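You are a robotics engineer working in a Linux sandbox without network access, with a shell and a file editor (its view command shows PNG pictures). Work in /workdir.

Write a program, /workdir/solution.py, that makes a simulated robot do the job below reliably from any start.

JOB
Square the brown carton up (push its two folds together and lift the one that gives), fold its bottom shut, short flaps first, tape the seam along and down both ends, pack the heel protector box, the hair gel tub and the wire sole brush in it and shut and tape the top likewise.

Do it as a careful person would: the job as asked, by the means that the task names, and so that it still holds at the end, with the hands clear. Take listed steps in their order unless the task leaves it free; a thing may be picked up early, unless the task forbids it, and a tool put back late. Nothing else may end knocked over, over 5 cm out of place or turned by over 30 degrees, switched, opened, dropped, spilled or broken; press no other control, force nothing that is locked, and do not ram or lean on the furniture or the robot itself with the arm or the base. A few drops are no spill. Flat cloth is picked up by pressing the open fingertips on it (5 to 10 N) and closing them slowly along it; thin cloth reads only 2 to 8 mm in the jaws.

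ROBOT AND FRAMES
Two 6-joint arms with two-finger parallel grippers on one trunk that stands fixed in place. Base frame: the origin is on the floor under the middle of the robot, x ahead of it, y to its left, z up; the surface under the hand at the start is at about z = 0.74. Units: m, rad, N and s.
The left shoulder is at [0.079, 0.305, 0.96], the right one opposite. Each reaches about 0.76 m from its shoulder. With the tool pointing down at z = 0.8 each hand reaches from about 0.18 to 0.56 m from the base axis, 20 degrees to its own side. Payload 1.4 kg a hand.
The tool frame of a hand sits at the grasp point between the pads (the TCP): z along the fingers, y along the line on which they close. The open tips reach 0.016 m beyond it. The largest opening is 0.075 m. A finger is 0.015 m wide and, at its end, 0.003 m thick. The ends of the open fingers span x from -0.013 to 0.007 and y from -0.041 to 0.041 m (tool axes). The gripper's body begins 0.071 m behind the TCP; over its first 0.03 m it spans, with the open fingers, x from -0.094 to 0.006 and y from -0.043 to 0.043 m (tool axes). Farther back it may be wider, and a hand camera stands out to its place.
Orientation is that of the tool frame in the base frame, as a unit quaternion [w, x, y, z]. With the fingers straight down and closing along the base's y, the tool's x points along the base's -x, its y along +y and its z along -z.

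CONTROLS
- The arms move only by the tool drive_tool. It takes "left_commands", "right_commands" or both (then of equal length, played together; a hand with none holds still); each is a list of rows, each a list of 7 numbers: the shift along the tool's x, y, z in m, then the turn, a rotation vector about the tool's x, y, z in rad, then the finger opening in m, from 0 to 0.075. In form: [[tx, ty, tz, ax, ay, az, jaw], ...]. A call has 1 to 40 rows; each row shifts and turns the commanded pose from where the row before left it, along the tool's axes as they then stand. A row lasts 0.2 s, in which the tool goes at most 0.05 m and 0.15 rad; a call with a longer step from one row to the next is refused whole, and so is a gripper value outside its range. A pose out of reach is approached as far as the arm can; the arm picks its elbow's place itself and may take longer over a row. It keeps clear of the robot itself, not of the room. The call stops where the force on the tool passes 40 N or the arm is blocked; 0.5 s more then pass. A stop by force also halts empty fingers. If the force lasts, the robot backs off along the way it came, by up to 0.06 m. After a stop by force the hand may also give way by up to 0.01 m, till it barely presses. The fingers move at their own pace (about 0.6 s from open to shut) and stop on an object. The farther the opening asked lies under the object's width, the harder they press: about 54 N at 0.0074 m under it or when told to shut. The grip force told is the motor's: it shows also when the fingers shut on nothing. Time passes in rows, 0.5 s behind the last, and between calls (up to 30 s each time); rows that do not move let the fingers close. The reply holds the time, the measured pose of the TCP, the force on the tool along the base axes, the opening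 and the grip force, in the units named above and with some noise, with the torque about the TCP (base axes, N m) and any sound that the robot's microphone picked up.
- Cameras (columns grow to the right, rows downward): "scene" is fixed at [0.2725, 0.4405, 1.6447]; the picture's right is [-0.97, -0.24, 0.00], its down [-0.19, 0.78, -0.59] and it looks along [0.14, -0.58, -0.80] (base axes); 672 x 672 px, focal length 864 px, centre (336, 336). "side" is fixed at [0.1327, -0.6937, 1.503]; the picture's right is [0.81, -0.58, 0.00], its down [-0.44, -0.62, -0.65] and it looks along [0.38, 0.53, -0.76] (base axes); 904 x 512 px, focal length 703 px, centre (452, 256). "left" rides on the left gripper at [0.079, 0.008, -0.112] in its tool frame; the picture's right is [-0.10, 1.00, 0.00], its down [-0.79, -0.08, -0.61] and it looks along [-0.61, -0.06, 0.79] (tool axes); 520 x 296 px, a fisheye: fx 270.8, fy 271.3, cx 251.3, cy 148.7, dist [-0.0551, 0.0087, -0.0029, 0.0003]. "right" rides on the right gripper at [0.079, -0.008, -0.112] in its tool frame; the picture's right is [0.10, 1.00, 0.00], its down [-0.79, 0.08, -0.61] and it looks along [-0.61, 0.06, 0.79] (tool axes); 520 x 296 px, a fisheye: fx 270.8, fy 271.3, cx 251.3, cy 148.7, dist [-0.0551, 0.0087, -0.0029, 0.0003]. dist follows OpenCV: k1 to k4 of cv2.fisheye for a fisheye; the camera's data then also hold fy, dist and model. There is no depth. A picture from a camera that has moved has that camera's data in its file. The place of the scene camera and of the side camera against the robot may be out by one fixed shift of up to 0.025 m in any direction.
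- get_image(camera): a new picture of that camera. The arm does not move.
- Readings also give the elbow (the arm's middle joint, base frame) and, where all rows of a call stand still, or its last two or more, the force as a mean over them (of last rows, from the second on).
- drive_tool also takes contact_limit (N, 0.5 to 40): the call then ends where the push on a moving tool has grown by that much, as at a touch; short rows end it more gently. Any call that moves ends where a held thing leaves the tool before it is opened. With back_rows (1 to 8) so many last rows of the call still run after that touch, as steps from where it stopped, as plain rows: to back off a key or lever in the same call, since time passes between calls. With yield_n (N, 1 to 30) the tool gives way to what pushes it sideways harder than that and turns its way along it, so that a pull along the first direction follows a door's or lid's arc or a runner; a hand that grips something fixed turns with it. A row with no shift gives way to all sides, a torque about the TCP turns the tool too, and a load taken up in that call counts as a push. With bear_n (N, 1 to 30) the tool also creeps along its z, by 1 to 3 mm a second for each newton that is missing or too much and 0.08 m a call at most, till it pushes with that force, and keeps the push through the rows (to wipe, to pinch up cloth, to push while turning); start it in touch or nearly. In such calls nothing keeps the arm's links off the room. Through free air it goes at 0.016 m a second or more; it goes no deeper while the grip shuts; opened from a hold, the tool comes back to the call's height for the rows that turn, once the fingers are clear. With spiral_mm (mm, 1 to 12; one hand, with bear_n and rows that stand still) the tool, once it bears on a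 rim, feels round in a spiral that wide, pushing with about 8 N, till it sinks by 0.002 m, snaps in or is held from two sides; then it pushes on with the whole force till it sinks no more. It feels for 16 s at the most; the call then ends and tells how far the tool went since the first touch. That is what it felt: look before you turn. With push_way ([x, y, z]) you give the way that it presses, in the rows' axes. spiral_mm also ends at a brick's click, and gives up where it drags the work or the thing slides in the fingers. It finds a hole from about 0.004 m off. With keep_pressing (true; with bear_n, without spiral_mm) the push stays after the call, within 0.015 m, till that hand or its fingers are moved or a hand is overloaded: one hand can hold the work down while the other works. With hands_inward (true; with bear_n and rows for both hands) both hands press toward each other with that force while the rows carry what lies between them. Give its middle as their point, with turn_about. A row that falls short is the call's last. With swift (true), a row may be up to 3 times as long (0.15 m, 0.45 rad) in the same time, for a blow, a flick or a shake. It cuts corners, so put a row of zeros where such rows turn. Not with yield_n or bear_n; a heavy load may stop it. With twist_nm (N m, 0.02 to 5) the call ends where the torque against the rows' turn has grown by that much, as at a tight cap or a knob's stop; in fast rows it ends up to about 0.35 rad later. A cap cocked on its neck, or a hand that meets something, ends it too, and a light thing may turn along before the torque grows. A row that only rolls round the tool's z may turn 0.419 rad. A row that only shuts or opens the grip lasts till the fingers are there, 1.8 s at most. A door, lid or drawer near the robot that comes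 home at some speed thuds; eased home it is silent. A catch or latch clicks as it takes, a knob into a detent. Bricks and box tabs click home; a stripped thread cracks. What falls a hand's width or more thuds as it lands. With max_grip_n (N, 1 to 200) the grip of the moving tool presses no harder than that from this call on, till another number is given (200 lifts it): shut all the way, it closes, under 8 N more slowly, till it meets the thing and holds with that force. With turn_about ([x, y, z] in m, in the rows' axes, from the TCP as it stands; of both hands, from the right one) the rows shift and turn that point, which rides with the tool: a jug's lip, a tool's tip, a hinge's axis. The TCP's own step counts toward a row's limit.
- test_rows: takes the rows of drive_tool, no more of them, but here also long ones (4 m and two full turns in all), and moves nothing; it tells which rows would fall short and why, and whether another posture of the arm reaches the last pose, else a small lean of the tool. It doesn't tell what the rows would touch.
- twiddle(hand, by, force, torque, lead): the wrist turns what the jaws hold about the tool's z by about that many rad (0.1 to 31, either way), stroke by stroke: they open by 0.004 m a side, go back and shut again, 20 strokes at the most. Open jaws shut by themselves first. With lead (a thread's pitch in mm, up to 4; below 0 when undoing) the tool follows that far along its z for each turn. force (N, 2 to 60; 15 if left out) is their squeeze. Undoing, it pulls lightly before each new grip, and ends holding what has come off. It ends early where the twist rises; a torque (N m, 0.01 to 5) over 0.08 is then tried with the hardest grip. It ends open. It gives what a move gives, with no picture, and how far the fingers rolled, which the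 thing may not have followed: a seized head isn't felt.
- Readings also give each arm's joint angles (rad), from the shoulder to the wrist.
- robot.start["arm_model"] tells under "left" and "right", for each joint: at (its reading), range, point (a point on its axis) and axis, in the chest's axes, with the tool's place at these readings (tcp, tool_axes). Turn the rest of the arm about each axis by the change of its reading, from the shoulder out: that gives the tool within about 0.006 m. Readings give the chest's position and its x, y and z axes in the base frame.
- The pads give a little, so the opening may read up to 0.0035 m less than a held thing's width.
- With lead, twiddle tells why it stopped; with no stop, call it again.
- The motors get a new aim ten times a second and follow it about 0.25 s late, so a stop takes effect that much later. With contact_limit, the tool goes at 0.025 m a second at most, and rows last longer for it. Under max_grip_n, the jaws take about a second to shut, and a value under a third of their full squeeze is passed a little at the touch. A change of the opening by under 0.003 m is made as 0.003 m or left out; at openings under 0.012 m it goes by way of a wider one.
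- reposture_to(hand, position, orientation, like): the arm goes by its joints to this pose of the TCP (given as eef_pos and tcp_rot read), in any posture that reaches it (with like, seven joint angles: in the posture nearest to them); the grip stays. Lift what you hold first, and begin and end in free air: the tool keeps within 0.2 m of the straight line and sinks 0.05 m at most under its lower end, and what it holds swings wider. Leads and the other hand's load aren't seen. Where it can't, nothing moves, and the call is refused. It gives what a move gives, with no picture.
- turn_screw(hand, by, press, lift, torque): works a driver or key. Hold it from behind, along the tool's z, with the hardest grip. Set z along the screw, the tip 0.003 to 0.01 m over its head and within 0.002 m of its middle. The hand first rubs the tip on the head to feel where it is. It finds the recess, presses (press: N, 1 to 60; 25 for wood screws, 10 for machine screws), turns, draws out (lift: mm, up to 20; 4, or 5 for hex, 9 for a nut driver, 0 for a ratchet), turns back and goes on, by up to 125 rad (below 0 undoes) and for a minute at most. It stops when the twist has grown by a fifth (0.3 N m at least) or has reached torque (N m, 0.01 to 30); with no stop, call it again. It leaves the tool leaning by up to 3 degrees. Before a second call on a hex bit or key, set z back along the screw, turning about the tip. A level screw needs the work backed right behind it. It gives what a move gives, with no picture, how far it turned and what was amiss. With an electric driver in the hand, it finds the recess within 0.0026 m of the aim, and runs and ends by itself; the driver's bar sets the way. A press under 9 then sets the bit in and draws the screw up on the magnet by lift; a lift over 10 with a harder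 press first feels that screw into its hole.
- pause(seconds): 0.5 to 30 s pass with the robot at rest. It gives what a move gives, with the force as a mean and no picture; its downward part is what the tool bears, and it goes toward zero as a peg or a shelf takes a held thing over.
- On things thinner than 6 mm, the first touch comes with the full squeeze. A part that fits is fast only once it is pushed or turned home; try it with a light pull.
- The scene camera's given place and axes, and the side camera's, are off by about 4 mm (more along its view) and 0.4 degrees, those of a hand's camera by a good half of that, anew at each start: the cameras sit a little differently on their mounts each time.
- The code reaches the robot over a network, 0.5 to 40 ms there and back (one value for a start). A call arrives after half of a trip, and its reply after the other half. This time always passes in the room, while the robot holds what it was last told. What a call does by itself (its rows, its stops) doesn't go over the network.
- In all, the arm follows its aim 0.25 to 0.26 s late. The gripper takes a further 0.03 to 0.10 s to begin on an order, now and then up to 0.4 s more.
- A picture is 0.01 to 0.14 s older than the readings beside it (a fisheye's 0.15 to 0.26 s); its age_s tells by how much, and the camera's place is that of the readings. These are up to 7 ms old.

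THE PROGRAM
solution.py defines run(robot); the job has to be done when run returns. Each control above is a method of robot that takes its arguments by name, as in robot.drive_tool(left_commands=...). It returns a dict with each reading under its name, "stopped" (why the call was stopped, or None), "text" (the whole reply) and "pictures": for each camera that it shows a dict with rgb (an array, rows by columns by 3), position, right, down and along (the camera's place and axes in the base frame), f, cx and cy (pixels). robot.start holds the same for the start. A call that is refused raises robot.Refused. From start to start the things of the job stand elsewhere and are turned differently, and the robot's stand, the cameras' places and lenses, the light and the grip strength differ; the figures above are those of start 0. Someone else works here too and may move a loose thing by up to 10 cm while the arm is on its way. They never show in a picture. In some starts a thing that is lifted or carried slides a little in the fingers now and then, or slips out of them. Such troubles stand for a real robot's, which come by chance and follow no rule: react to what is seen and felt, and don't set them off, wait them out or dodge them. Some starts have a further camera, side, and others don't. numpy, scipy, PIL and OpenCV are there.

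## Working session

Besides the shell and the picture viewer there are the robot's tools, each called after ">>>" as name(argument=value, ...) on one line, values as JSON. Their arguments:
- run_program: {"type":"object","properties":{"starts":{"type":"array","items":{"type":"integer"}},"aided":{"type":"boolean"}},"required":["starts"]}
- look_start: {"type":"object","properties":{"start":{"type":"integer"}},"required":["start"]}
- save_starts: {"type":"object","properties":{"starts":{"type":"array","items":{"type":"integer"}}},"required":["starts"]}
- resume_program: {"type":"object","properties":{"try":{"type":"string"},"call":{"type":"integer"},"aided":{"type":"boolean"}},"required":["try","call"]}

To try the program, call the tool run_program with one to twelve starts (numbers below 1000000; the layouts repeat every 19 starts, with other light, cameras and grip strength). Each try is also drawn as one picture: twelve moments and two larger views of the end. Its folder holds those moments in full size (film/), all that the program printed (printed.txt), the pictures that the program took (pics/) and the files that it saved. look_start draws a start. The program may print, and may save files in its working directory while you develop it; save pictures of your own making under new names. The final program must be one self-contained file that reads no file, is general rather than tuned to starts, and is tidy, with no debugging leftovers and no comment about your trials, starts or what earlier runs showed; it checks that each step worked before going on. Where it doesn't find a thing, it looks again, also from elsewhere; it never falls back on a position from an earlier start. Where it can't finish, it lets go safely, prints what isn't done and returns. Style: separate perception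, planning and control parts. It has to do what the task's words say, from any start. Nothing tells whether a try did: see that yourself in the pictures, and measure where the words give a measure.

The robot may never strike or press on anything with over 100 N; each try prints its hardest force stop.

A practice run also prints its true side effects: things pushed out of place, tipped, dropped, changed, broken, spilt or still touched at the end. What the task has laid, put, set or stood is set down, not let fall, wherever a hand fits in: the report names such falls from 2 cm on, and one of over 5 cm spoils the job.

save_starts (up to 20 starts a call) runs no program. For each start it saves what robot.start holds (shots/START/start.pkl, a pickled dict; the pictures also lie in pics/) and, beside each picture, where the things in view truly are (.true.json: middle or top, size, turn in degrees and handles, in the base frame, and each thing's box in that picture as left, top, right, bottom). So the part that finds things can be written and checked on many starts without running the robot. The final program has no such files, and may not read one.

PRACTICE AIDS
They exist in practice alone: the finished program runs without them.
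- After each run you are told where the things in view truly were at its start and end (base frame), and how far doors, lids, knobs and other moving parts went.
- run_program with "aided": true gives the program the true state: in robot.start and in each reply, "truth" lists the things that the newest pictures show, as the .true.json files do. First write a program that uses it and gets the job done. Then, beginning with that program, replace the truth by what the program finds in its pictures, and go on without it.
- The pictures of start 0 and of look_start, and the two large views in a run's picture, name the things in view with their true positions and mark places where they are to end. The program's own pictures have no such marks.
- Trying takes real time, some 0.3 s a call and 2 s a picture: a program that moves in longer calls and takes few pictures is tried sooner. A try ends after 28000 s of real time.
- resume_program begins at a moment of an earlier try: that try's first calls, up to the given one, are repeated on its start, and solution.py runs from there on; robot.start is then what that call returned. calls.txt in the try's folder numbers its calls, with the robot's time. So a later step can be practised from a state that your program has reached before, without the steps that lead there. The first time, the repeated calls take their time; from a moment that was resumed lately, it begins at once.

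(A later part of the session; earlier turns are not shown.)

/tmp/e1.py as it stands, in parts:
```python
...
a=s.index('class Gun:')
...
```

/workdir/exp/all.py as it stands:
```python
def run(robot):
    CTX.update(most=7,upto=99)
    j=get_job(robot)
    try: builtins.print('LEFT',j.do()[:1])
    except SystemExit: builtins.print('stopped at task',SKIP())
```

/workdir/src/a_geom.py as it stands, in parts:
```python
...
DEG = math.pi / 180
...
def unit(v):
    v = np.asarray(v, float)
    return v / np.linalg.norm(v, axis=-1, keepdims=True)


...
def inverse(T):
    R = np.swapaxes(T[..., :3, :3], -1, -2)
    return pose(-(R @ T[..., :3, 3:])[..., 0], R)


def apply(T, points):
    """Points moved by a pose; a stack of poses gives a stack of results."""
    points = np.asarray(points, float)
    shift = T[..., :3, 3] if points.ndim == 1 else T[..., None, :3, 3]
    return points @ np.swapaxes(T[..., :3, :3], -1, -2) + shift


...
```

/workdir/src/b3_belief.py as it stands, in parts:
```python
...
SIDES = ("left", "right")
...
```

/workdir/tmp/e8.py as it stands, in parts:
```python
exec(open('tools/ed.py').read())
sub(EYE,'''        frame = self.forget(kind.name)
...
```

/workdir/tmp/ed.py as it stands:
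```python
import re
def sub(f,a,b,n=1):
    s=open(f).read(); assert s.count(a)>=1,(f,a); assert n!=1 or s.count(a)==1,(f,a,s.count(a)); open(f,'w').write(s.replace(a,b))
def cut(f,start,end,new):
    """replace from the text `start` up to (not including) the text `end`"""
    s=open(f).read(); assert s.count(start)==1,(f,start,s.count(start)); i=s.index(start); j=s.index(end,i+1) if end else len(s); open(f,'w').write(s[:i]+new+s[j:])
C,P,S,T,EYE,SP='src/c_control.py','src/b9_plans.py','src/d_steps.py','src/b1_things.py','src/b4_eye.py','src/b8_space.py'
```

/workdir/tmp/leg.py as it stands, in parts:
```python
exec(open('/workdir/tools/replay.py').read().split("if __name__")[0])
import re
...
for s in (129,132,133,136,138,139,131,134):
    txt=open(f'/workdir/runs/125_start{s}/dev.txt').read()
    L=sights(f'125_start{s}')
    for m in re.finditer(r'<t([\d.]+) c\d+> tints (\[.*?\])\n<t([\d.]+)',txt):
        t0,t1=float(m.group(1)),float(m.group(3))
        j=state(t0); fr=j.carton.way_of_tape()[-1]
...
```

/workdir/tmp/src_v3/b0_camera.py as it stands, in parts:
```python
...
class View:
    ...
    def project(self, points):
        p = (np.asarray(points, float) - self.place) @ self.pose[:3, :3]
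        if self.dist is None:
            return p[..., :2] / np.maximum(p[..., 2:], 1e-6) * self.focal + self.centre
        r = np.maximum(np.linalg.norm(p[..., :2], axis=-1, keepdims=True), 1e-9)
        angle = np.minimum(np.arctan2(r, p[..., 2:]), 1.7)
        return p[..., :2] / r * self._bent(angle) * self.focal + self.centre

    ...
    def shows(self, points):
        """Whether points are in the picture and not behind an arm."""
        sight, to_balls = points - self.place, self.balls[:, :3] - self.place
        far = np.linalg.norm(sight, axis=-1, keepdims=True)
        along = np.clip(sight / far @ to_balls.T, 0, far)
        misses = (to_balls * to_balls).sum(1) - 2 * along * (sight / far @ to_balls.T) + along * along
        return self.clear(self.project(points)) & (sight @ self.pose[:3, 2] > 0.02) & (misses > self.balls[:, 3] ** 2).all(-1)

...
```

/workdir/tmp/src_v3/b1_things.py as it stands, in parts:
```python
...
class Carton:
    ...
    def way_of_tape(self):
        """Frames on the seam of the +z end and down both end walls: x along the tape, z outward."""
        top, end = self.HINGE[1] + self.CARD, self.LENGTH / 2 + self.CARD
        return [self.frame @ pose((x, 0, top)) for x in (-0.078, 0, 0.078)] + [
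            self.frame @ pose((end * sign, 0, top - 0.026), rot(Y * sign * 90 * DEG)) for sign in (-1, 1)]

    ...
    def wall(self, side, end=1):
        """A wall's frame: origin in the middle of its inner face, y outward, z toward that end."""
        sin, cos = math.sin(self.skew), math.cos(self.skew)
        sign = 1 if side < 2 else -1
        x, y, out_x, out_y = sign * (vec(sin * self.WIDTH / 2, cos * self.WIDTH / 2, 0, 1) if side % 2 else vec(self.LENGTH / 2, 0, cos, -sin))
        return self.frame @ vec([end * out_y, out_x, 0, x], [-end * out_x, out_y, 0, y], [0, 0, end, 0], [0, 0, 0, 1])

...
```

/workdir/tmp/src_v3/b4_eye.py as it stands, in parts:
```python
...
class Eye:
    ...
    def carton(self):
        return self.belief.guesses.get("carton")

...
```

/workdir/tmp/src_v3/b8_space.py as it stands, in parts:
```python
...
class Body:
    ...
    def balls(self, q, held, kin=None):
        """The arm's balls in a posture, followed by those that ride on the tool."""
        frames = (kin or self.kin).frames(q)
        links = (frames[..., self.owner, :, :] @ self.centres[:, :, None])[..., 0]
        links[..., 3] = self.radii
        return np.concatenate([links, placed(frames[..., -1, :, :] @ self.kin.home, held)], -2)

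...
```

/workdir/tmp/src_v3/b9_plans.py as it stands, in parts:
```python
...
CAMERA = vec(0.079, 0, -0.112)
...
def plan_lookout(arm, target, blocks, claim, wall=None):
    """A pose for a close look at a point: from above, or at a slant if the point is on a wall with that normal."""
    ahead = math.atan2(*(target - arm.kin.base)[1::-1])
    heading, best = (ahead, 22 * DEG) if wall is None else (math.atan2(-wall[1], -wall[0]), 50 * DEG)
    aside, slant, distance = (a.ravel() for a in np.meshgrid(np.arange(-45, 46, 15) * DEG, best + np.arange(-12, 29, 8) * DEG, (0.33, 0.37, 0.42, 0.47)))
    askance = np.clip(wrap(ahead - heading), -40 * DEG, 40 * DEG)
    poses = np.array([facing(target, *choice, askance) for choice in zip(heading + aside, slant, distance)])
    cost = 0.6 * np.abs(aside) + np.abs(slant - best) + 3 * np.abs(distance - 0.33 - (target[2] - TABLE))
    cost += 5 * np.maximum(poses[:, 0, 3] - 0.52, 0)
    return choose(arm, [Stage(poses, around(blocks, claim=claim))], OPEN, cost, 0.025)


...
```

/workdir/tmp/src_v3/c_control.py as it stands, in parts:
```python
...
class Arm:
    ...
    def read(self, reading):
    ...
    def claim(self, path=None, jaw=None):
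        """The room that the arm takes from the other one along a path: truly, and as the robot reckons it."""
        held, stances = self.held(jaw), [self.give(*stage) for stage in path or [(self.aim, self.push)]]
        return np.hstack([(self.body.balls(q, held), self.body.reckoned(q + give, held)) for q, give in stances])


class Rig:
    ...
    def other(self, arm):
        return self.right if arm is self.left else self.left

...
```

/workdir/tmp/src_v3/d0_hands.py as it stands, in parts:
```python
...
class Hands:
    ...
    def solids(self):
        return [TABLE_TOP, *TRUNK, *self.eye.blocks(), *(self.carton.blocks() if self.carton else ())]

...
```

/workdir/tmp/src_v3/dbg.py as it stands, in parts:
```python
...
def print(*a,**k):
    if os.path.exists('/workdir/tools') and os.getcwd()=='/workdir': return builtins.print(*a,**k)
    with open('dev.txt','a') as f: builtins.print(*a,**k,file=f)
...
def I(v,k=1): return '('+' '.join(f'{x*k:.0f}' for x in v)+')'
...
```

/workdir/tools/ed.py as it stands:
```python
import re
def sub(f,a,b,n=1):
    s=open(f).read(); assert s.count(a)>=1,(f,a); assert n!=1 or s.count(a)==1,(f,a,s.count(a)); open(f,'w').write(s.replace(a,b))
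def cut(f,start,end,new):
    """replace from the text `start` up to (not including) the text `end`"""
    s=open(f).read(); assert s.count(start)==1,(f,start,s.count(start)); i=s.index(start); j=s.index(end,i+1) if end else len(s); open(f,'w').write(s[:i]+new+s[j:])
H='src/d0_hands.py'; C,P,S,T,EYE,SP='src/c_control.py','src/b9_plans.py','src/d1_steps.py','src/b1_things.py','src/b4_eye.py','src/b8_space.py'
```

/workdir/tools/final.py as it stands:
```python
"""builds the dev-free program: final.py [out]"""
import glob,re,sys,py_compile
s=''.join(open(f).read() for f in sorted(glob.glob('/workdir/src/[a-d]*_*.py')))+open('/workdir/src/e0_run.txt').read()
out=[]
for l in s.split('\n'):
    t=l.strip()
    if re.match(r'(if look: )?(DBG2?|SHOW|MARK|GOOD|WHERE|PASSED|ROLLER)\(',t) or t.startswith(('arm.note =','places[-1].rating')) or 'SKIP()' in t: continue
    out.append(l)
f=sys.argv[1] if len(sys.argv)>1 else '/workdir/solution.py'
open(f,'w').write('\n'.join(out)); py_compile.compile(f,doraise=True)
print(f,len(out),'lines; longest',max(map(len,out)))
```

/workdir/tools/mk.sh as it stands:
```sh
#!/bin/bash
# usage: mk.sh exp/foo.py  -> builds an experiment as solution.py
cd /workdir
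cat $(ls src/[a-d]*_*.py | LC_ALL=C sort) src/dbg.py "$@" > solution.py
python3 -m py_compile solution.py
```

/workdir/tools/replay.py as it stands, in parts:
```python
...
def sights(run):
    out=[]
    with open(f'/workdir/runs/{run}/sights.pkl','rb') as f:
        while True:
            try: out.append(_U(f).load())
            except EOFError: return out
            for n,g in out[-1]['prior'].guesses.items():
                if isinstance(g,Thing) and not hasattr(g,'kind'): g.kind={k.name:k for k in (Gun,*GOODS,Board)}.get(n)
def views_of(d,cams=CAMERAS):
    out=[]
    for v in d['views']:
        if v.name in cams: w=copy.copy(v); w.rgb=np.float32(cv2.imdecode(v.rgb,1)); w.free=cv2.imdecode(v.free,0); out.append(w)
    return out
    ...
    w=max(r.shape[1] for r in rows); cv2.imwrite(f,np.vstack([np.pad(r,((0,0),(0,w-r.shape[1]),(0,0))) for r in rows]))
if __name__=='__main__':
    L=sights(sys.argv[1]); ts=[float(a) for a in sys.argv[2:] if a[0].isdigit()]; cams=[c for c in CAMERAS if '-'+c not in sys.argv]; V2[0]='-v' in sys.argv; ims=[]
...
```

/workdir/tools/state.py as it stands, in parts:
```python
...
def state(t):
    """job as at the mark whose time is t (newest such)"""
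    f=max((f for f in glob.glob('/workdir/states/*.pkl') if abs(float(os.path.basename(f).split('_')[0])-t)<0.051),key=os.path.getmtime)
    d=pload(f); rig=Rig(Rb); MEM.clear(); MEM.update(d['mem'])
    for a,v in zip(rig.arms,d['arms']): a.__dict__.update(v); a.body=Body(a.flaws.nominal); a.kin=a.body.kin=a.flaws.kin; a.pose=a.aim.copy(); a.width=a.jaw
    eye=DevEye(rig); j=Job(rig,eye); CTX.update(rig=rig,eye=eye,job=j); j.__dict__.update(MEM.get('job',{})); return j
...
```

```bash
cd /workdir && python3 - <<'E'
exec(open('tools/ed.py').read())
sub(P,'''    heading, best = (ahead, 22 * DEG) if wall is None else (math.atan2(-wall[1], -wall[0]), 50 * DEG)
    aside, slant, distance = (a.ravel() for a in np.meshgrid(np.arange(-45, 46, 15) * DEG, best + np.arange(-12, 29, 8) * DEG, (0.33, 0.37, 0.42, 0.47)))
''','''    heading, best, widest = (ahead, 22 * DEG, 45) if wall is None else (math.atan2(-wall[1], -wall[0]), 50 * DEG, 60)
    aside, slant, distance = (a.ravel() for a in np.meshgrid(np.linspace(-widest, widest, 7) * DEG, best + np.arange(-12, 29, 8) * DEG,
                                                             (0.33, 0.37, 0.42, 0.47)))
''')
E
tools/mk.sh exp/all.py; grep -n "^class View" -A62 src/b0_camera.py | grep -n -A9 "def shows\|def __init__" | cut -c1-200; cat > tmp/leg2.py <<'E'
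exec(open('/workdir/tools/replay.py').read().split("if __name__")[0])
import re
for s in (129,132,133,136,138,139,131,134,135,137,140):
    txt=open(f'/workdir/runs/125_start{s}/dev.txt').read()
    L=sights(f'125_start{s}')
    for m in re.finditer(r'<t([\d.]+) c\d+> tints (\[.*?\])\n<t([\d.]+)',txt):
        t0,t1=float(m.group(1)),float(m.group(3)); j=state(t0); out=[]
        for arm,leg in ((j.right,-1),(j.left,-2)):
            fr=j.carton.way_of_tape()[leg]
            p=plan_lookout(arm,fr[:3,3],j.solids(),j.rig.other(arm).claim(),fr[:3,2])
            if not p: out.append(None); continue
            cam=apply(p[0][0],CAMERA)
            d=[d for d in L if t0<=d['t']<=t1+0.1 and any(v.name==arm.side for v in d['views'])]
            if not d: out.append('?'); continue
            d=d[-1]; v=views_of(d,[arm.side])[0]; tool=d['tools'][arm.side] if isinstance(d['tools'],dict) else d['tools'][SIDES.index(arm.side)]
            pts=apply(tool@inverse(p[0][0])@fr,np.array([(x,y,0) for y in (-0.052,0.052,-0.006,0.006) for x in (-0.008,0,0.008)]))
            v.balls=v.balls[:0]
            out.append((I(cam,1000),round(float(unit(cam-fr[:3,3])@fr[:3,2]),2),''.join('x' if a else '.' for a in v.shows(pts).reshape(4,3).all(1)),I(v.project(pts).mean(0))))
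        print(s,t0,*out)
E
python3 tmp/leg2.py | cut -c1-200 | tail -30
```

```text
4:10-    def __init__(self, picture, name, stance=None):
5-11-        self.name, self.stance = name, stance  # a hand's camera comes with the stance of its arm
6-12-        self.rgb = np.asarray(picture["rgb"], np.float32)
7-13-        self.height, self.width = self.rgb.shape[:2]
8-14-        turn = np.column_stack([picture["right"], picture["down"], picture["along"]])
9-15-        self.pose = self.told = pose(picture["position"], Rotation.from_matrix(turn).as_matrix())
10-16-        self.focal = vec(picture["f"], picture.get("fy", picture["f"]))
11-17-        self.centre = vec(picture["cx"], picture["cy"]) - 0.5
12-18-        self.dist = np.array(picture["dist"]) if picture.get("model") == "fisheye" else None
13-19-        self.free = np.ones((self.height, self.width), np.uint8)  # where neither the hand nor the rim of the lens is seen
--
63:69-    def shows(self, points):
129 432.0 ('(404 -568 1034)', 0.44, 'xxxx', '(413 69)') ('(109 149 1156)', 0.81, 'xxxx', '(286 55)')
129 1001.5 ('(419 -597 987)', 0.44, 'xxxx', '(413 70)') ('(223 106 1107)', 0.73, 'xxxx', '(256 62)')
132 441.6 ('(344 -673 966)', 0.49, 'xxxx', '(421 52)') ('(144 173 1155)', 0.81, 'xxxx', '(252 64)')
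132 961.9 ('(400 -592 988)', 0.44, 'xxxx', '(400 34)') ('(229 118 1107)', 0.72, 'xxxx', '(238 67)')
133 414.8 ('(399 -560 1033)', 0.44, 'xxxx', '(416 72)') ('(108 158 1155)', 0.81, 'xxxx', '(283 63)')
133 909.4 ('(407 -578 1031)', 0.4, 'xxxx', '(400 61)') ('(242 110 1107)', 0.72, 'xxxx', '(244 66)')
136 411.0 ('(370 -677 965)', 0.49, 'xxxx', '(433 80)') ('(125 157 1156)', 0.82, 'xxxx', '(276 63)')
136 917.5 ('(407 -605 986)', 0.43, 'xxxx', '(414 58)') ('(236 104 1108)', 0.73, 'xxxx', '(248 66)')
138 485.9 ('(414 -656 956)', 0.49, 'xxxx', '(424 103)') ('(140 127 1158)', 0.82, 'xxxx', '(277 78)')
138 1011.5 ('(408 -601 988)', 0.44, 'xxxx', '(410 83)') ('(230 107 1109)', 0.73, 'xxxx', '(248 80)')
139 439.5 ('(396 -647 956)', 0.49, 'xxxx', '(429 78)') ('(117 135 1157)', 0.81, 'xxxx', '(293 68)')
139 1036.3 ('(378 -632 1009)', 0.43, 'xxxx', '(412 63)') ('(249 123 1107)', 0.73, 'xxxx', '(246 67)')
131 496.0 ('(401 -559 1033)', 0.44, 'xxxx', '(414 55)') ('(120 163 1155)', 0.81, 'xxxx', '(282 59)')
131 1070.4 ('(392 -569 1032)', 0.4, 'xxxx', '(399 48)') ('(246 124 1107)', 0.72, 'xxxx', '(241 62)')
134 413.6 ('(386 -567 1033)', 0.43, 'xxxx', '(415 44)') ('(130 165 1158)', 0.82, 'xxxx', '(262 69)')
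134 1025.4 ('(399 -597 988)', 0.43, 'xxxx', '(414 44)') ('(237 115 1110)', 0.73, 'xxxx', '(237 71)')
135 430.2 ('(369 -692 965)', 0.49, 'xxxx', '(436 113)') ('(125 142 1158)', 0.82, 'xxxx', '(264 82)')
135 1013.9 ('(415 -570 1031)', 0.39, 'xxxx', '(408 71)') ('(226 112 1109)', 0.73, 'xxxx', '(253 84)')
137 494.7 ('(400 -555 1034)', 0.44, 'xxxx', '(412 66)') ('(108 163 1156)', 0.81, 'xxxx', '(282 65)')
137 1072.1 ('(419 -618 988)', 0.44, 'xxxx', '(412 67)') ('(231 88 1106)', 0.72, 'xxxx', '(255 70)')
140 486.3 ('(396 -637 1005)', 0.46, 'xxxx', '(424 80)') ('(122 135 1159)', 0.82, 'xxxx', '(275 56)')
140 1026.3 ('(406 -568 1031)', 0.4, 'xxxx', '(400 64)') ('(236 119 1109)', 0.73, 'xxxx', '(236 63)')
```

```bash
cd /workdir && python3 - <<'E'
exec(open('tools/ed.py').read())
sub(P,'np.linspace(-widest, widest, 7) * DEG','np.arange(-widest, widest + 1, 15) * DEG')
E
tools/mk.sh exp/all.py; python3 tmp/leg2.py | cut -c1-62 | awk '{print $1,$6,$7}' | tr '\n' ';'; echo; python3 tools/final.py && cp solution.py tmp/final_v5.py && diff tmp/final_v4.py solution.py; grep -cE "DBG|SHOW|WHERE|MARK|SKIP|PASSED" solution.py
```

```text
129 0.44, 'xxxx',;129 0.44, 'xxxx',;132 0.49, 'xxxx',;132 0.44, 'xxxx',;133 0.44, 'xxxx',;133 0.4, 'xxxx',;136 0.49, 'xxxx',;136 0.43, 'xxxx',;138 0.49, 'xxxx',;138 0.44, 'xxxx',;139 0.49, 'xxxx',;139 0.43, 'xxxx',;131 0.44, 'xxxx',;131 0.4, 'xxxx',;134 0.43, 'xxxx',;134 0.43, 'xxxx',;135 0.49, 'xxxx',;135 0.39, 'xxxx',;137 0.44, 'xxxx',;137 0.44, 'xxxx',;140 0.46, 'xxxx',;140 0.4, 'xxxx',;
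/workdir/solution.py 3143 lines; longest 150
1482,1483c1482,1484
<     heading, best = (ahead, 22 * DEG) if wall is None else (math.atan2(-wall[1], -wall[0]), 50 * DEG)
<     aside, slant, distance = (a.ravel() for a in np.meshgrid(np.arange(-45, 46, 15) * DEG, best + np.arange(-12, 29, 8) * DEG, (0.33, 0.37, 0.42, 0.47)))
---
>     heading, best, widest = (ahead, 22 * DEG, 45) if wall is None else (math.atan2(-wall[1], -wall[0]), 50 * DEG, 60)
>     aside, slant, distance = (a.ravel() for a in np.meshgrid(np.arange(-widest, widest + 1, 15) * DEG, best + np.arange(-12, 29, 8) * DEG,
>                                                              (0.33, 0.37, 0.42, 0.47)))
0
```

>>> run_program(starts=[153,154,155,156,157,158,159,170,179,180,182,185])

```text
start 153: the program ran to its end; ended at 970 s after 895 calls; force stops 0; side effects: none; picture: runs/128_start153/film.png
truly, at the start (base frame, m): brown carton middle [0.39, -0.066, 0.742], turned -110.0 degrees; heel protector box middle [0.443, 0.249, 0.764], turned 47.0 degrees; brown carton inside top [0.351, -0.052, 0.808], turned -110.0 degrees; hair gel tub middle [0.344, 0.259, 0.766], turned 44.0 degrees; wire sole brush middle [0.318, 0.343, 0.761], turned 41.0 degrees; brown carton front bottom flap middle [0.314, -0.039, 0.742], turned to 0.0 degrees (shut 90.0, open 0.0); brown carton left bottom flap middle [0.329, -0.007, 0.748], turned to 0.0 degrees (shut 90.0, open 0.0); brown carton back bottom flap middle [0.27, -0.161, 0.75], turned to 0.0 degrees (shut 90.0, open 0.0); brown carton left wall middle [0.402, -0.033, 0.748], turned to 2.0 degrees (shut 90.0, open 0.0); brown carton right bottom flap middle [0.261, -0.195, 0.744], turned to -0.0 degrees (shut 90.0, open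 0.0); brown carton back wall middle [0.346, -0.188, 0.75], turned to 178.0 degrees (shut 90.0, open 0.0); goods board middle [0.375, 0.284, 0.744], turned 44.0 degrees; brown carton right wall middle [0.334, -0.222, 0.744], turned to 2.0 degrees (shut 90.0, open 0.0); brown carton left top flap middle [0.475, -0.059, 0.748], turned to 0.0 degrees (shut 90.0, open 0.0); brown carton front top flap middle [0.467, -0.094, 0.742], turned to 0.0 degrees (shut 90.0, open 0.0); brown carton back top flap middle [0.423, -0.216, 0.75], turned to 0.0 degrees (shut 90.0, open 0.0)
truly, at the end (base frame, m): brown carton middle [0.526, -0.177, 0.79], turned -55.0 degrees; red tape gun middle [0.392, -0.465, 0.769], turned 4.0 degrees; goods board middle [0.375, 0.284, 0.744], turned 44.0 degrees; brown carton back wall middle [0.416, -0.254, 0.79], turned to 90.2 degrees (shut 90.0, open 0.0); brown carton back top flap middle [0.443, -0.235, 0.838], turned to 89.9 degrees (shut 90.0, open 0.0); brown carton right top flap middle [0.51, -0.272, 0.834], turned to 89.6 degrees (shut 90.0, open 0.0); brown carton right wall middle [0.529, -0.299, 0.79], turned to 89.8 degrees (shut 90.0, open 0.0); brown carton front top flap middle [0.498, -0.196, 0.838], turned to 90.0 degrees (shut 90.0, open 0.0); brown carton left top flap middle [0.432, -0.159, 0.834], turned to 89.6 degrees (shut 90.0, open 0.0)
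truly, parts that move: brown carton front bottom flap turns from 90 (shut) to 0 (open) degrees: 0 at the start, -0.3 to 90.3 on the way, 89.9 at the end; brown carton left bottom flap turns from 90 (shut) to 0 (open) degrees: 0 at the start, -23.4 to 160 on the way, 89.6 at the end; brown carton back bottom flap turns from 90 (shut) to 0 (open) degrees: 0 at the start, -18.6 to 90.4 on the way, 90 at the end; brown carton left wall turns from 90 (shut) to 0 (open) degrees: 2 at the start, 2 to 135 on the way, 89.8 at the end; brown carton right bottom flap turns from 90 (shut) to 0 (open) degrees: -0 at the start, -2.4 to 99.9 on the way, 89.6 at the end; brown carton back wall turns from 90 (shut) to 0 (open) degrees: 178 at the start, 45 to 178 on the way, 90.2 at the end; brown carton right wall turns from 90 (shut) to 0 (open) degrees: 2 at the start, 2 to 135 on the way, 89.8 at the end; brown carton left top flap turns from 90 (shut) to 0 (open) degrees: 0 at the start, -23.2 to 159.1 on the way, 89.6 at the end
Done: finding the things
Done: laying the tape gun ready
Done: squaring the carton up
Done: shutting and taping the bottom
Done: turning the carton over
Done: packing the heel protector box
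Done: packing the hair gel tub
Done: packing the wire sole brush
Done: shutting and taping the top
Done: putting the tape gun back
The job is done.

start 154: the program ran to its end; ended at 1027 s after 936 calls; force stops 0; side effects: none; picture: runs/128_start154/film.png
truly, at the start (base frame, m): brown carton middle [0.501, -0.06, 0.742], turned -72.0 degrees; heel protector box middle [0.501, 0.189, 0.764], turned -93.0 degrees; brown carton inside top [0.461, -0.073, 0.808], turned -72.0 degrees; hair gel tub middle [0.582, 0.246, 0.766], turned -96.0 degrees; wire sole brush middle [0.656, 0.198, 0.761], turned -99.0 degrees; goods board middle [0.575, 0.207, 0.744], turned -96.0 degrees; brown carton front bottom flap middle [0.424, -0.086, 0.742], turned to 0.0 degrees (shut 90.0, open 0.0); brown carton left bottom flap middle [0.417, -0.051, 0.748], turned to 0.0 degrees (shut 90.0, open 0.0); brown carton back bottom flap middle [0.464, -0.209, 0.75], turned to 0.0 degrees (shut 90.0, open 0.0); brown carton right bottom flap middle [0.479, -0.241, 0.744], turned to -0.0 degrees (shut 90.0, open 0.0); brown carton left wall middle [0.491, -0.027, 0.748], turned to 2.0 degrees (shut 90.0, open 0.0); brown carton left top flap middle [0.564, -0.003, 0.748], turned to 0.0 degrees (shut 90.0, open 0.0); brown carton back wall middle [0.542, -0.184, 0.75], turned to 178.0 degrees (shut 90.0, open 0.0); brown carton right wall middle [0.553, -0.217, 0.744], turned to 2.0 degrees (shut 90.0, open 0.0); brown carton front top flap middle [0.579, -0.035, 0.742], turned to 0.0 degrees (shut 90.0, open 0.0); brown carton back top flap middle [0.619, -0.159, 0.75], turned to 0.0 degrees (shut 90.0, open 0.0)
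truly, at the end (base frame, m): brown carton middle [0.522, -0.169, 0.79], turned -53.0 degrees; red tape gun middle [0.555, -0.447, 0.769], turned 15.0 degrees; goods board middle [0.574, 0.207, 0.744], turned -96.0 degrees; brown carton back wall middle [0.415, -0.25, 0.791], turned to 90.7 degrees (shut 90.0, open 0.0); brown carton back top flap middle [0.442, -0.23, 0.839], turned to 90.0 degrees (shut 90.0, open 0.0); brown carton right top flap middle [0.51, -0.265, 0.835], turned to 89.7 degrees (shut 90.0, open 0.0); brown carton right wall middle [0.529, -0.291, 0.79], turned to 89.3 degrees (shut 90.0, open 0.0)
truly, parts that move: brown carton front bottom flap turns from 90 (shut) to 0 (open) degrees: 0 at the start, -0.5 to 90.3 on the way, 89.4 at the end; brown carton left bottom flap turns from 90 (shut) to 0 (open) degrees: 0 at the start, -23.2 to 159.9 on the way, 89.6 at the end; brown carton back bottom flap turns from 90 (shut) to 0 (open) degrees: 0 at the start, -20.8 to 90.4 on the way, 89.6 at the end; brown carton right bottom flap turns from 90 (shut) to 0 (open) degrees: -0 at the start, -1.4 to 99.2 on the way, 89.6 at the end; brown carton left wall turns from 90 (shut) to 0 (open) degrees: 2 at the start, 2 to 135 on the way, 89.3 at the end; brown carton left top flap turns from 90 (shut) to 0 (open) degrees: 0 at the start, -23.8 to 159.9 on the way, 91.9 at the end; brown carton back wall turns from 90 (shut) to 0 (open) degrees: 178 at the start, 45 to 178 on the way, 90.7 at the end; brown carton right wall turns from 90 (shut) to 0 (open) degrees: 2 at the start, 2 to 135 on the way, 89.3 at the end
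Done: finding the things
Done: laying the tape gun ready
Done: squaring the carton up
Done: shutting and taping the bottom
Done: turning the carton over
Done: packing the heel protector box
Done: packing the hair gel tub
Done: packing the wire sole brush
A step did not work: stopped in row 40 (right hand): the arm was blocked; the commanded pose is now the measured one
Done: shutting and taping the top
Done: putting the tape gun back
The job is done.

start 155: the program ran to its end; ended at 902 s after 833 calls; force stops 0; side effects: none; picture: runs/128_start155/film.png
truly, at the start (base frame, m): brown carton middle [0.327, -0.109, 0.742], turned -89.0 degrees; heel protector box middle [0.4, 0.227, 0.764], turned 126.0 degrees; brown carton inside top [0.285, -0.11, 0.808], turned -89.0 degrees; hair gel tub middle [0.372, 0.131, 0.766], turned 123.0 degrees; wire sole brush middle [0.284, 0.122, 0.761], turned 120.0 degrees; brown carton back wall middle [0.329, -0.239, 0.75], turned to 178.0 degrees (shut 90.0, open 0.0); brown carton back top flap middle [0.411, -0.237, 0.75], turned to 0.0 degrees (shut 90.0, open 0.0); brown carton front top flap middle [0.408, -0.107, 0.742], turned to 0.0 degrees (shut 90.0, open 0.0); brown carton left wall middle [0.326, -0.074, 0.748], turned to 2.0 degrees (shut 90.0, open 0.0); brown carton right wall middle [0.33, -0.274, 0.744], turned to 2.0 degrees (shut 90.0, open 0.0); brown carton left top flap middle [0.404, -0.072, 0.748], turned to 0.0 degrees (shut 90.0, open 0.0); brown carton right top flap middle [0.407, -0.272, 0.744], turned to -0.0 degrees (shut 90.0, open 0.0); brown carton back bottom flap middle [0.248, -0.24, 0.75], turned to 0.0 degrees (shut 90.0, open 0.0); brown carton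 front bottom flap middle [0.246, -0.111, 0.742], turned to 0.0 degrees (shut 90.0, open 0.0); goods board middle [0.353, 0.167, 0.744], turned 123.0 degrees; brown carton left bottom flap middle [0.249, -0.075, 0.748], turned to 0.0 degrees (shut 90.0, open 0.0)
truly, at the end (base frame, m): brown carton middle [0.527, -0.169, 0.79], turned -54.0 degrees; red tape gun middle [0.356, -0.503, 0.769], turned -5.0 degrees; goods board middle [0.353, 0.167, 0.744], turned 123.0 degrees; brown carton back wall middle [0.42, -0.249, 0.79], turned to 90.3 degrees (shut 90.0, open 0.0); brown carton back top flap middle [0.447, -0.229, 0.838], turned to 90.0 degrees (shut 90.0, open 0.0); brown carton right top flap middle [0.514, -0.264, 0.834], turned to 89.7 degrees (shut 90.0, open 0.0); brown carton right wall middle [0.534, -0.291, 0.79], turned to 89.7 degrees (shut 90.0, open 0.0); white t-shirt middle [0.672, 0.32, 0.781], its own corners (two of the hem, then the upper outer ends) [[0.676, 0.4, 0.745], [0.695, 0.32, 0.745], [0.571, 0.303, 0.745], [0.743, 0.378, 0.747]], the middle of its top edge [0.612, 0.235, 0.746], 16% lying open; washing basket middle [0.66, 0.327, 0.785], turned 180.0 degrees; brown carton front top flap middle [0.501, -0.189, 0.838], turned to 90.1 degrees (shut 90.0, open 0.0)
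truly, parts that move: brown carton back wall turns from 90 (shut) to 0 (open) degrees: 178 at the start, 45 to 178 on the way, 90.3 at the end; brown carton back top flap turns from 90 (shut) to 0 (open) degrees: 0 at the start, -0.4 to 90.2 on the way, 90 at the end; brown carton front top flap turns from 90 (shut) to 0 (open) degrees: 0 at the start, -19.1 to 90.2 on the way, 90.1 at the end; brown carton left wall turns from 90 (shut) to 0 (open) degrees: 2 at the start, 2 to 135 on the way, 89.7 at the end; brown carton right wall turns from 90 (shut) to 0 (open) degrees: 2 at the start, 2 to 135 on the way, 89.7 at the end; brown carton left top flap turns from 90 (shut) to 0 (open) degrees: 0 at the start, -23.6 to 160 on the way, 89.7 at the end; brown carton right top flap turns from 90 (shut) to 0 (open) degrees: -0 at the start, -3.8 to 96.4 on the way, 89.7 at the end; brown carton back bottom flap turns from 90 (shut) to 0 (open) degrees: 0 at the start, -19.6 to 90.4 on the way, 90 at the end
Done: finding the things
Done: laying the tape gun ready
Done: squaring the carton up
Done: shutting and taping the bottom
Done: turning the carton over
Done: packing the heel protector box
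Done: packing the hair gel tub
Done: packing the wire sole brush
Done: shutting and taping the top
Done: putting the tape gun back
The job is done.

start 156: the program ran to its end; ended at 959 s after 868 calls; force stops 0; side effects: none; picture: runs/128_start156/film.png
truly, at the start (base frame, m): brown carton middle [0.368, -0.26, 0.742], turned 12.0 degrees; heel protector box middle [0.325, 0.152, 0.764], turned -167.0 degrees; brown carton inside top [0.377, -0.301, 0.808], turned 12.0 degrees; hair gel tub middle [0.402, 0.089, 0.766], turned -170.0 degrees; wire sole brush middle [0.377, 0.004, 0.761], turned -173.0 degrees; goods board middle [0.362, 0.085, 0.744], turned -170.0 degrees; brown carton left top flap middle [0.318, -0.191, 0.748], turned to 0.0 degrees (shut 90.0, open 0.0); brown carton left wall middle [0.334, -0.267, 0.748], turned to 2.0 degrees (shut 90.0, open 0.0); brown carton front top flap middle [0.351, -0.18, 0.742], turned to 0.0 degrees (shut 90.0, open 0.0); brown carton left bottom flap middle [0.35, -0.343, 0.748], turned to 0.0 degrees (shut 90.0, open 0.0); brown carton front bottom flap middle [0.385, -0.339, 0.742], turned to 0.0 degrees (shut 90.0, open 0.0); brown carton back top flap middle [0.478, -0.153, 0.75], turned to 0.0 degrees (shut 90.0, open 0.0); brown carton back wall middle [0.495, -0.233, 0.75], turned to 178.0 degrees (shut 90.0, open 0.0); brown carton right top flap middle [0.513, -0.15, 0.744], turned to -0.0 degrees (shut 90.0, open 0.0); brown carton back bottom flap middle [0.512, -0.312, 0.75], turned to 0.0 degrees (shut 90.0, open 0.0); brown carton right wall middle [0.53, -0.225, 0.744], turned to 2.0 degrees (shut 90.0, open 0.0)
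truly, at the end (base frame, m): brown carton middle [0.526, -0.179, 0.79], turned -55.0 degrees; red tape gun middle [0.461, -0.566, 0.769], turned -11.0 degrees; goods board middle [0.362, 0.085, 0.744], turned -170.0 degrees; brown carton back wall middle [0.416, -0.256, 0.79], turned to 90.2 degrees (shut 90.0, open 0.0); brown carton back top flap middle [0.443, -0.237, 0.838], turned to 90.1 degrees (shut 90.0, open 0.0); brown carton right top flap middle [0.51, -0.274, 0.834], turned to 89.7 degrees (shut 90.0, open 0.0); brown carton right wall middle [0.529, -0.301, 0.79], turned to 89.8 degrees (shut 90.0, open 0.0); brown carton front top flap middle [0.499, -0.198, 0.838], turned to 90.1 degrees (shut 90.0, open 0.0); brown carton left top flap middle [0.432, -0.161, 0.834], turned to 89.8 degrees (shut 90.0, open 0.0)
truly, parts that move: brown carton left top flap turns from 90 (shut) to 0 (open) degrees: 0 at the start, -23.4 to 157.9 on the way, 89.8 at the end; brown carton left wall turns from 90 (shut) to 0 (open) degrees: 2 at the start, 2 to 135 on the way, 89.8 at the end; brown carton front top flap turns from 90 (shut) to 0 (open) degrees: 0 at the start, -11.4 to 90.1 on the way, 90.1 at the end; brown carton left bottom flap turns from 90 (shut) to 0 (open) degrees: 0 at the start, -22.9 to 157.7 on the way, 89.6 at the end; brown carton front bottom flap turns from 90 (shut) to 0 (open) degrees: 0 at the start, -0.1 to 90.4 on the way, 89.8 at the end; brown carton back top flap turns from 90 (shut) to 0 (open) degrees: 0 at the start, -0.7 to 90.2 on the way, 90.1 at the end; brown carton back wall turns from 90 (shut) to 0 (open) degrees: 178 at the start, 45 to 178 on the way, 90.2 at the end; brown carton right top flap turns from 90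 (shut) to 0 (open) degrees: -0 at the start, -2.8 to 96.2 on the way, 89.7 at the end
Done: finding the things
Done: laying the tape gun ready
Done: squaring the carton up
Done: shutting and taping the bottom
Done: turning the carton over
Done: packing the heel protector box
Done: packing the hair gel tub
Done: packing the wire sole brush
Done: shutting and taping the top
Done: putting the tape gun back
The job is done.

start 157: the program ran to its end; ended at 1016 s after 911 calls; force stops 0; side effects: none; picture: runs/128_start157/film.png
truly, at the start (base frame, m): brown carton middle [0.323, -0.197, 0.742], turned -102.0 degrees; heel protector box middle [0.298, 0.101, 0.764], turned -85.0 degrees; brown carton inside top [0.282, -0.189, 0.808], turned -102.0 degrees; hair gel tub middle [0.371, 0.169, 0.766], turned -88.0 degrees; wire sole brush middle [0.451, 0.132, 0.761], turned -91.0 degrees; brown carton left wall middle [0.33, -0.163, 0.748], turned to 2.0 degrees (shut 90.0, open 0.0); goods board middle [0.369, 0.129, 0.744], turned -88.0 degrees; brown carton back wall middle [0.297, -0.324, 0.75], turned to 178.0 degrees (shut 90.0, open 0.0); brown carton left top flap middle [0.406, -0.178, 0.748], turned to 0.0 degrees (shut 90.0, open 0.0); brown carton front top flap middle [0.403, -0.213, 0.742], turned to 0.0 degrees (shut 90.0, open 0.0); brown carton left bottom flap middle [0.254, -0.147, 0.748], turned to 0.0 degrees (shut 90.0, open 0.0); brown carton front bottom flap middle [0.244, -0.181, 0.742], turned to 0.0 degrees (shut 90.0, open 0.0); brown carton back top flap middle [0.377, -0.341, 0.75], turned to 0.0 degrees (shut 90.0, open 0.0); brown carton back bottom flap middle [0.218, -0.308, 0.75], turned to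 0.0 degrees (shut 90.0, open 0.0); brown carton right wall middle [0.29, -0.359, 0.744], turned to 2.0 degrees (shut 90.0, open 0.0); brown carton right top flap middle [0.366, -0.374, 0.744], turned to -0.0 degrees (shut 90.0, open 0.0)
truly, at the end (base frame, m): brown carton middle [0.526, -0.181, 0.79], turned -53.0 degrees; red tape gun middle [0.417, -0.517, 0.769], turned -14.0 degrees; goods board middle [0.369, 0.129, 0.744], turned -88.0 degrees; brown carton back wall middle [0.42, -0.262, 0.79], turned to 90.9 degrees (shut 90.0, open 0.0); brown carton back top flap middle [0.446, -0.242, 0.838], turned to 90.0 degrees (shut 90.0, open 0.0); brown carton right wall middle [0.533, -0.303, 0.79], turned to 89.1 degrees (shut 90.0, open 0.0); brown carton front top flap middle [0.499, -0.201, 0.838], turned to 90.0 degrees (shut 90.0, open 0.0); brown carton left top flap middle [0.432, -0.166, 0.834], turned to 89.7 degrees (shut 90.0, open 0.0)
truly, parts that move: brown carton left wall turns from 90 (shut) to 0 (open) degrees: 2 at the start, 2 to 135 on the way, 89.1 at the end; brown carton back wall turns from 90 (shut) to 0 (open) degrees: 178 at the start, 45 to 178 on the way, 90.9 at the end; brown carton left top flap turns from 90 (shut) to 0 (open) degrees: 0 at the start, -23.5 to 158.7 on the way, 89.7 at the end; brown carton front top flap turns from 90 (shut) to 0 (open) degrees: 0 at the start, -15.5 to 90.1 on the way, 90 at the end; brown carton left bottom flap turns from 90 (shut) to 0 (open) degrees: 0 at the start, -23.3 to 159 on the way, 89.6 at the end; brown carton front bottom flap turns from 90 (shut) to 0 (open) degrees: 0 at the start, 0 to 90.4 on the way, 89.7 at the end; brown carton back top flap turns from 90 (shut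) to 0 (open) degrees: 0 at the start, -0.7 to 90.1 on the way, 90 at the end; brown carton back bottom flap turns from 90 (shut) to 0 (open) degrees: 0 at the start, -20.7 to 90.4 on the way, 89.9 at the end
Done: finding the things
Done: laying the tape gun ready
A step did not work: no fold gives
Done: squaring the carton up
Done: shutting and taping the bottom
Done: turning the carton over
Done: packing the heel protector box
Done: packing the hair gel tub
Done: packing the wire sole brush
Done: shutting and taping the top
Done: putting the tape gun back
The job is done.

start 158: the program ran to its end; ended at 1234 s after 1135 calls; force stops 2, the hardest at 40 N; side effects: none; picture: runs/128_start158/film.png
truly, at the start (base frame, m): brown carton middle [0.396, -0.23, 0.742], turned -60.0 degrees; heel protector box middle [0.484, 0.194, 0.764], turned 114.0 degrees; brown carton inside top [0.36, -0.251, 0.808], turned -60.0 degrees; hair gel tub middle [0.438, 0.106, 0.766], turned 111.0 degrees; wire sole brush middle [0.35, 0.114, 0.761], turned 108.0 degrees; brown carton back bottom flap middle [0.391, -0.383, 0.75], turned to 0.0 degrees (shut 90.0, open 0.0); brown carton front bottom flap middle [0.326, -0.271, 0.742], turned to 0.0 degrees (shut 90.0, open 0.0); brown carton back wall middle [0.462, -0.342, 0.75], turned to 178.0 degrees (shut 90.0, open 0.0); brown carton left bottom flap middle [0.312, -0.238, 0.748], turned to 0.0 degrees (shut 90.0, open 0.0); brown carton right bottom flap middle [0.412, -0.411, 0.744], turned to -0.0 degrees (shut 90.0, open 0.0); brown carton left wall middle [0.378, -0.199, 0.748], turned to 2.0 degrees (shut 90.0, open 0.0); brown carton right wall middle [0.479, -0.372, 0.744],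 turned to 2.0 degrees (shut 90.0, open 0.0); brown carton back top flap middle [0.532, -0.301, 0.75], turned to 0.0 degrees (shut 90.0, open 0.0); brown carton front top flap middle [0.466, -0.189, 0.742], turned to 0.0 degrees (shut 90.0, open 0.0); brown carton left top flap middle [0.445, -0.16, 0.748], turned to 0.0 degrees (shut 90.0, open 0.0); red tape gun middle [0.438, -0.598, 0.769], turned -20.0 degrees
truly, at the end (base frame, m): brown carton middle [0.495, -0.179, 0.79], turned -43.0 degrees; red tape gun middle [0.439, -0.599, 0.769], turned -20.0 degrees; goods board middle [0.427, 0.148, 0.744], turned 111.0 degrees; brown carton back wall middle [0.405, -0.278, 0.79], turned to 90.3 degrees (shut 90.0, open 0.0); brown carton back top flap middle [0.427, -0.253, 0.838], turned to 90.2 degrees (shut 90.0, open 0.0); brown carton right top flap middle [0.501, -0.275, 0.834], turned to 89.9 degrees (shut 90.0, open 0.0); brown carton right wall middle [0.525, -0.298, 0.79], turned to 89.7 degrees (shut 90.0, open 0.0); brown carton left top flap middle [0.4, -0.182, 0.834], turned to 89.9 degrees (shut 90.0, open 0.0); brown carton front top flap middle [0.473, -0.204, 0.838], turned to 90.2 degrees (shut 90.0, open 0.0); brown carton left wall middle [0.375, -0.159, 0.79], turned to 89.7 degrees (shut 90.0, open 0.0)
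truly, parts that move: brown carton back bottom flap turns from 90 (shut) to 0 (open) degrees: 0 at the start, -18.8 to 90.4 on the way, 89.9 at the end; brown carton front bottom flap turns from 90 (shut) to 0 (open) degrees: 0 at the start, -0.1 to 90.3 on the way, 89.6 at the end; brown carton back wall turns from 90 (shut) to 0 (open) degrees: 178 at the start, 45 to 178 on the way, 90.3 at the end; brown carton left bottom flap turns from 90 (shut) to 0 (open) degrees: 0 at the start, -23.4 to 157 on the way, 89.6 at the end; brown carton right bottom flap turns from 90 (shut) to 0 (open) degrees: -0 at the start, -2.6 to 101 on the way, 89.6 at the end; brown carton left wall turns from 90 (shut) to 0 (open) degrees: 2 at the start, 2 to 135 on the way, 89.7 at the end; brown carton right wall turns from 90 (shut) to 0 (open) degrees: 2 at the start, 2 to 135 on the way, 89.7 at the end; brown carton back top flap turns from 90 (shut) to 0 (open) degrees: 0 at the start, -0.3 to 90.4 on the way, 90.2 at the end
Done: finding the things
Done: laying the tape gun ready
A step did not work: stopped in row 3 (left hand): the force on the tool passed its limit at 40 N (the readings are from after the stop); the commanded pose is now the measured one
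Done: squaring the carton up
Done: shutting and taping the bottom
Done: turning the carton over
Done: packing the heel protector box
Done: packing the hair gel tub
Done: packing the wire sole brush
A step did not work: the long flaps are not held down
A step did not work: stopped in row 4 (left hand): the force on the tool passed its limit at 40 N (the readings are from after the stop); the commanded pose is now the measured one
Done: shutting and taping the top
Done: putting the tape gun back
The job is done.

start 159: the program ran to its end; ended at 976 s after 883 calls; force stops 0; side effects: none; picture: runs/128_start159/film.png
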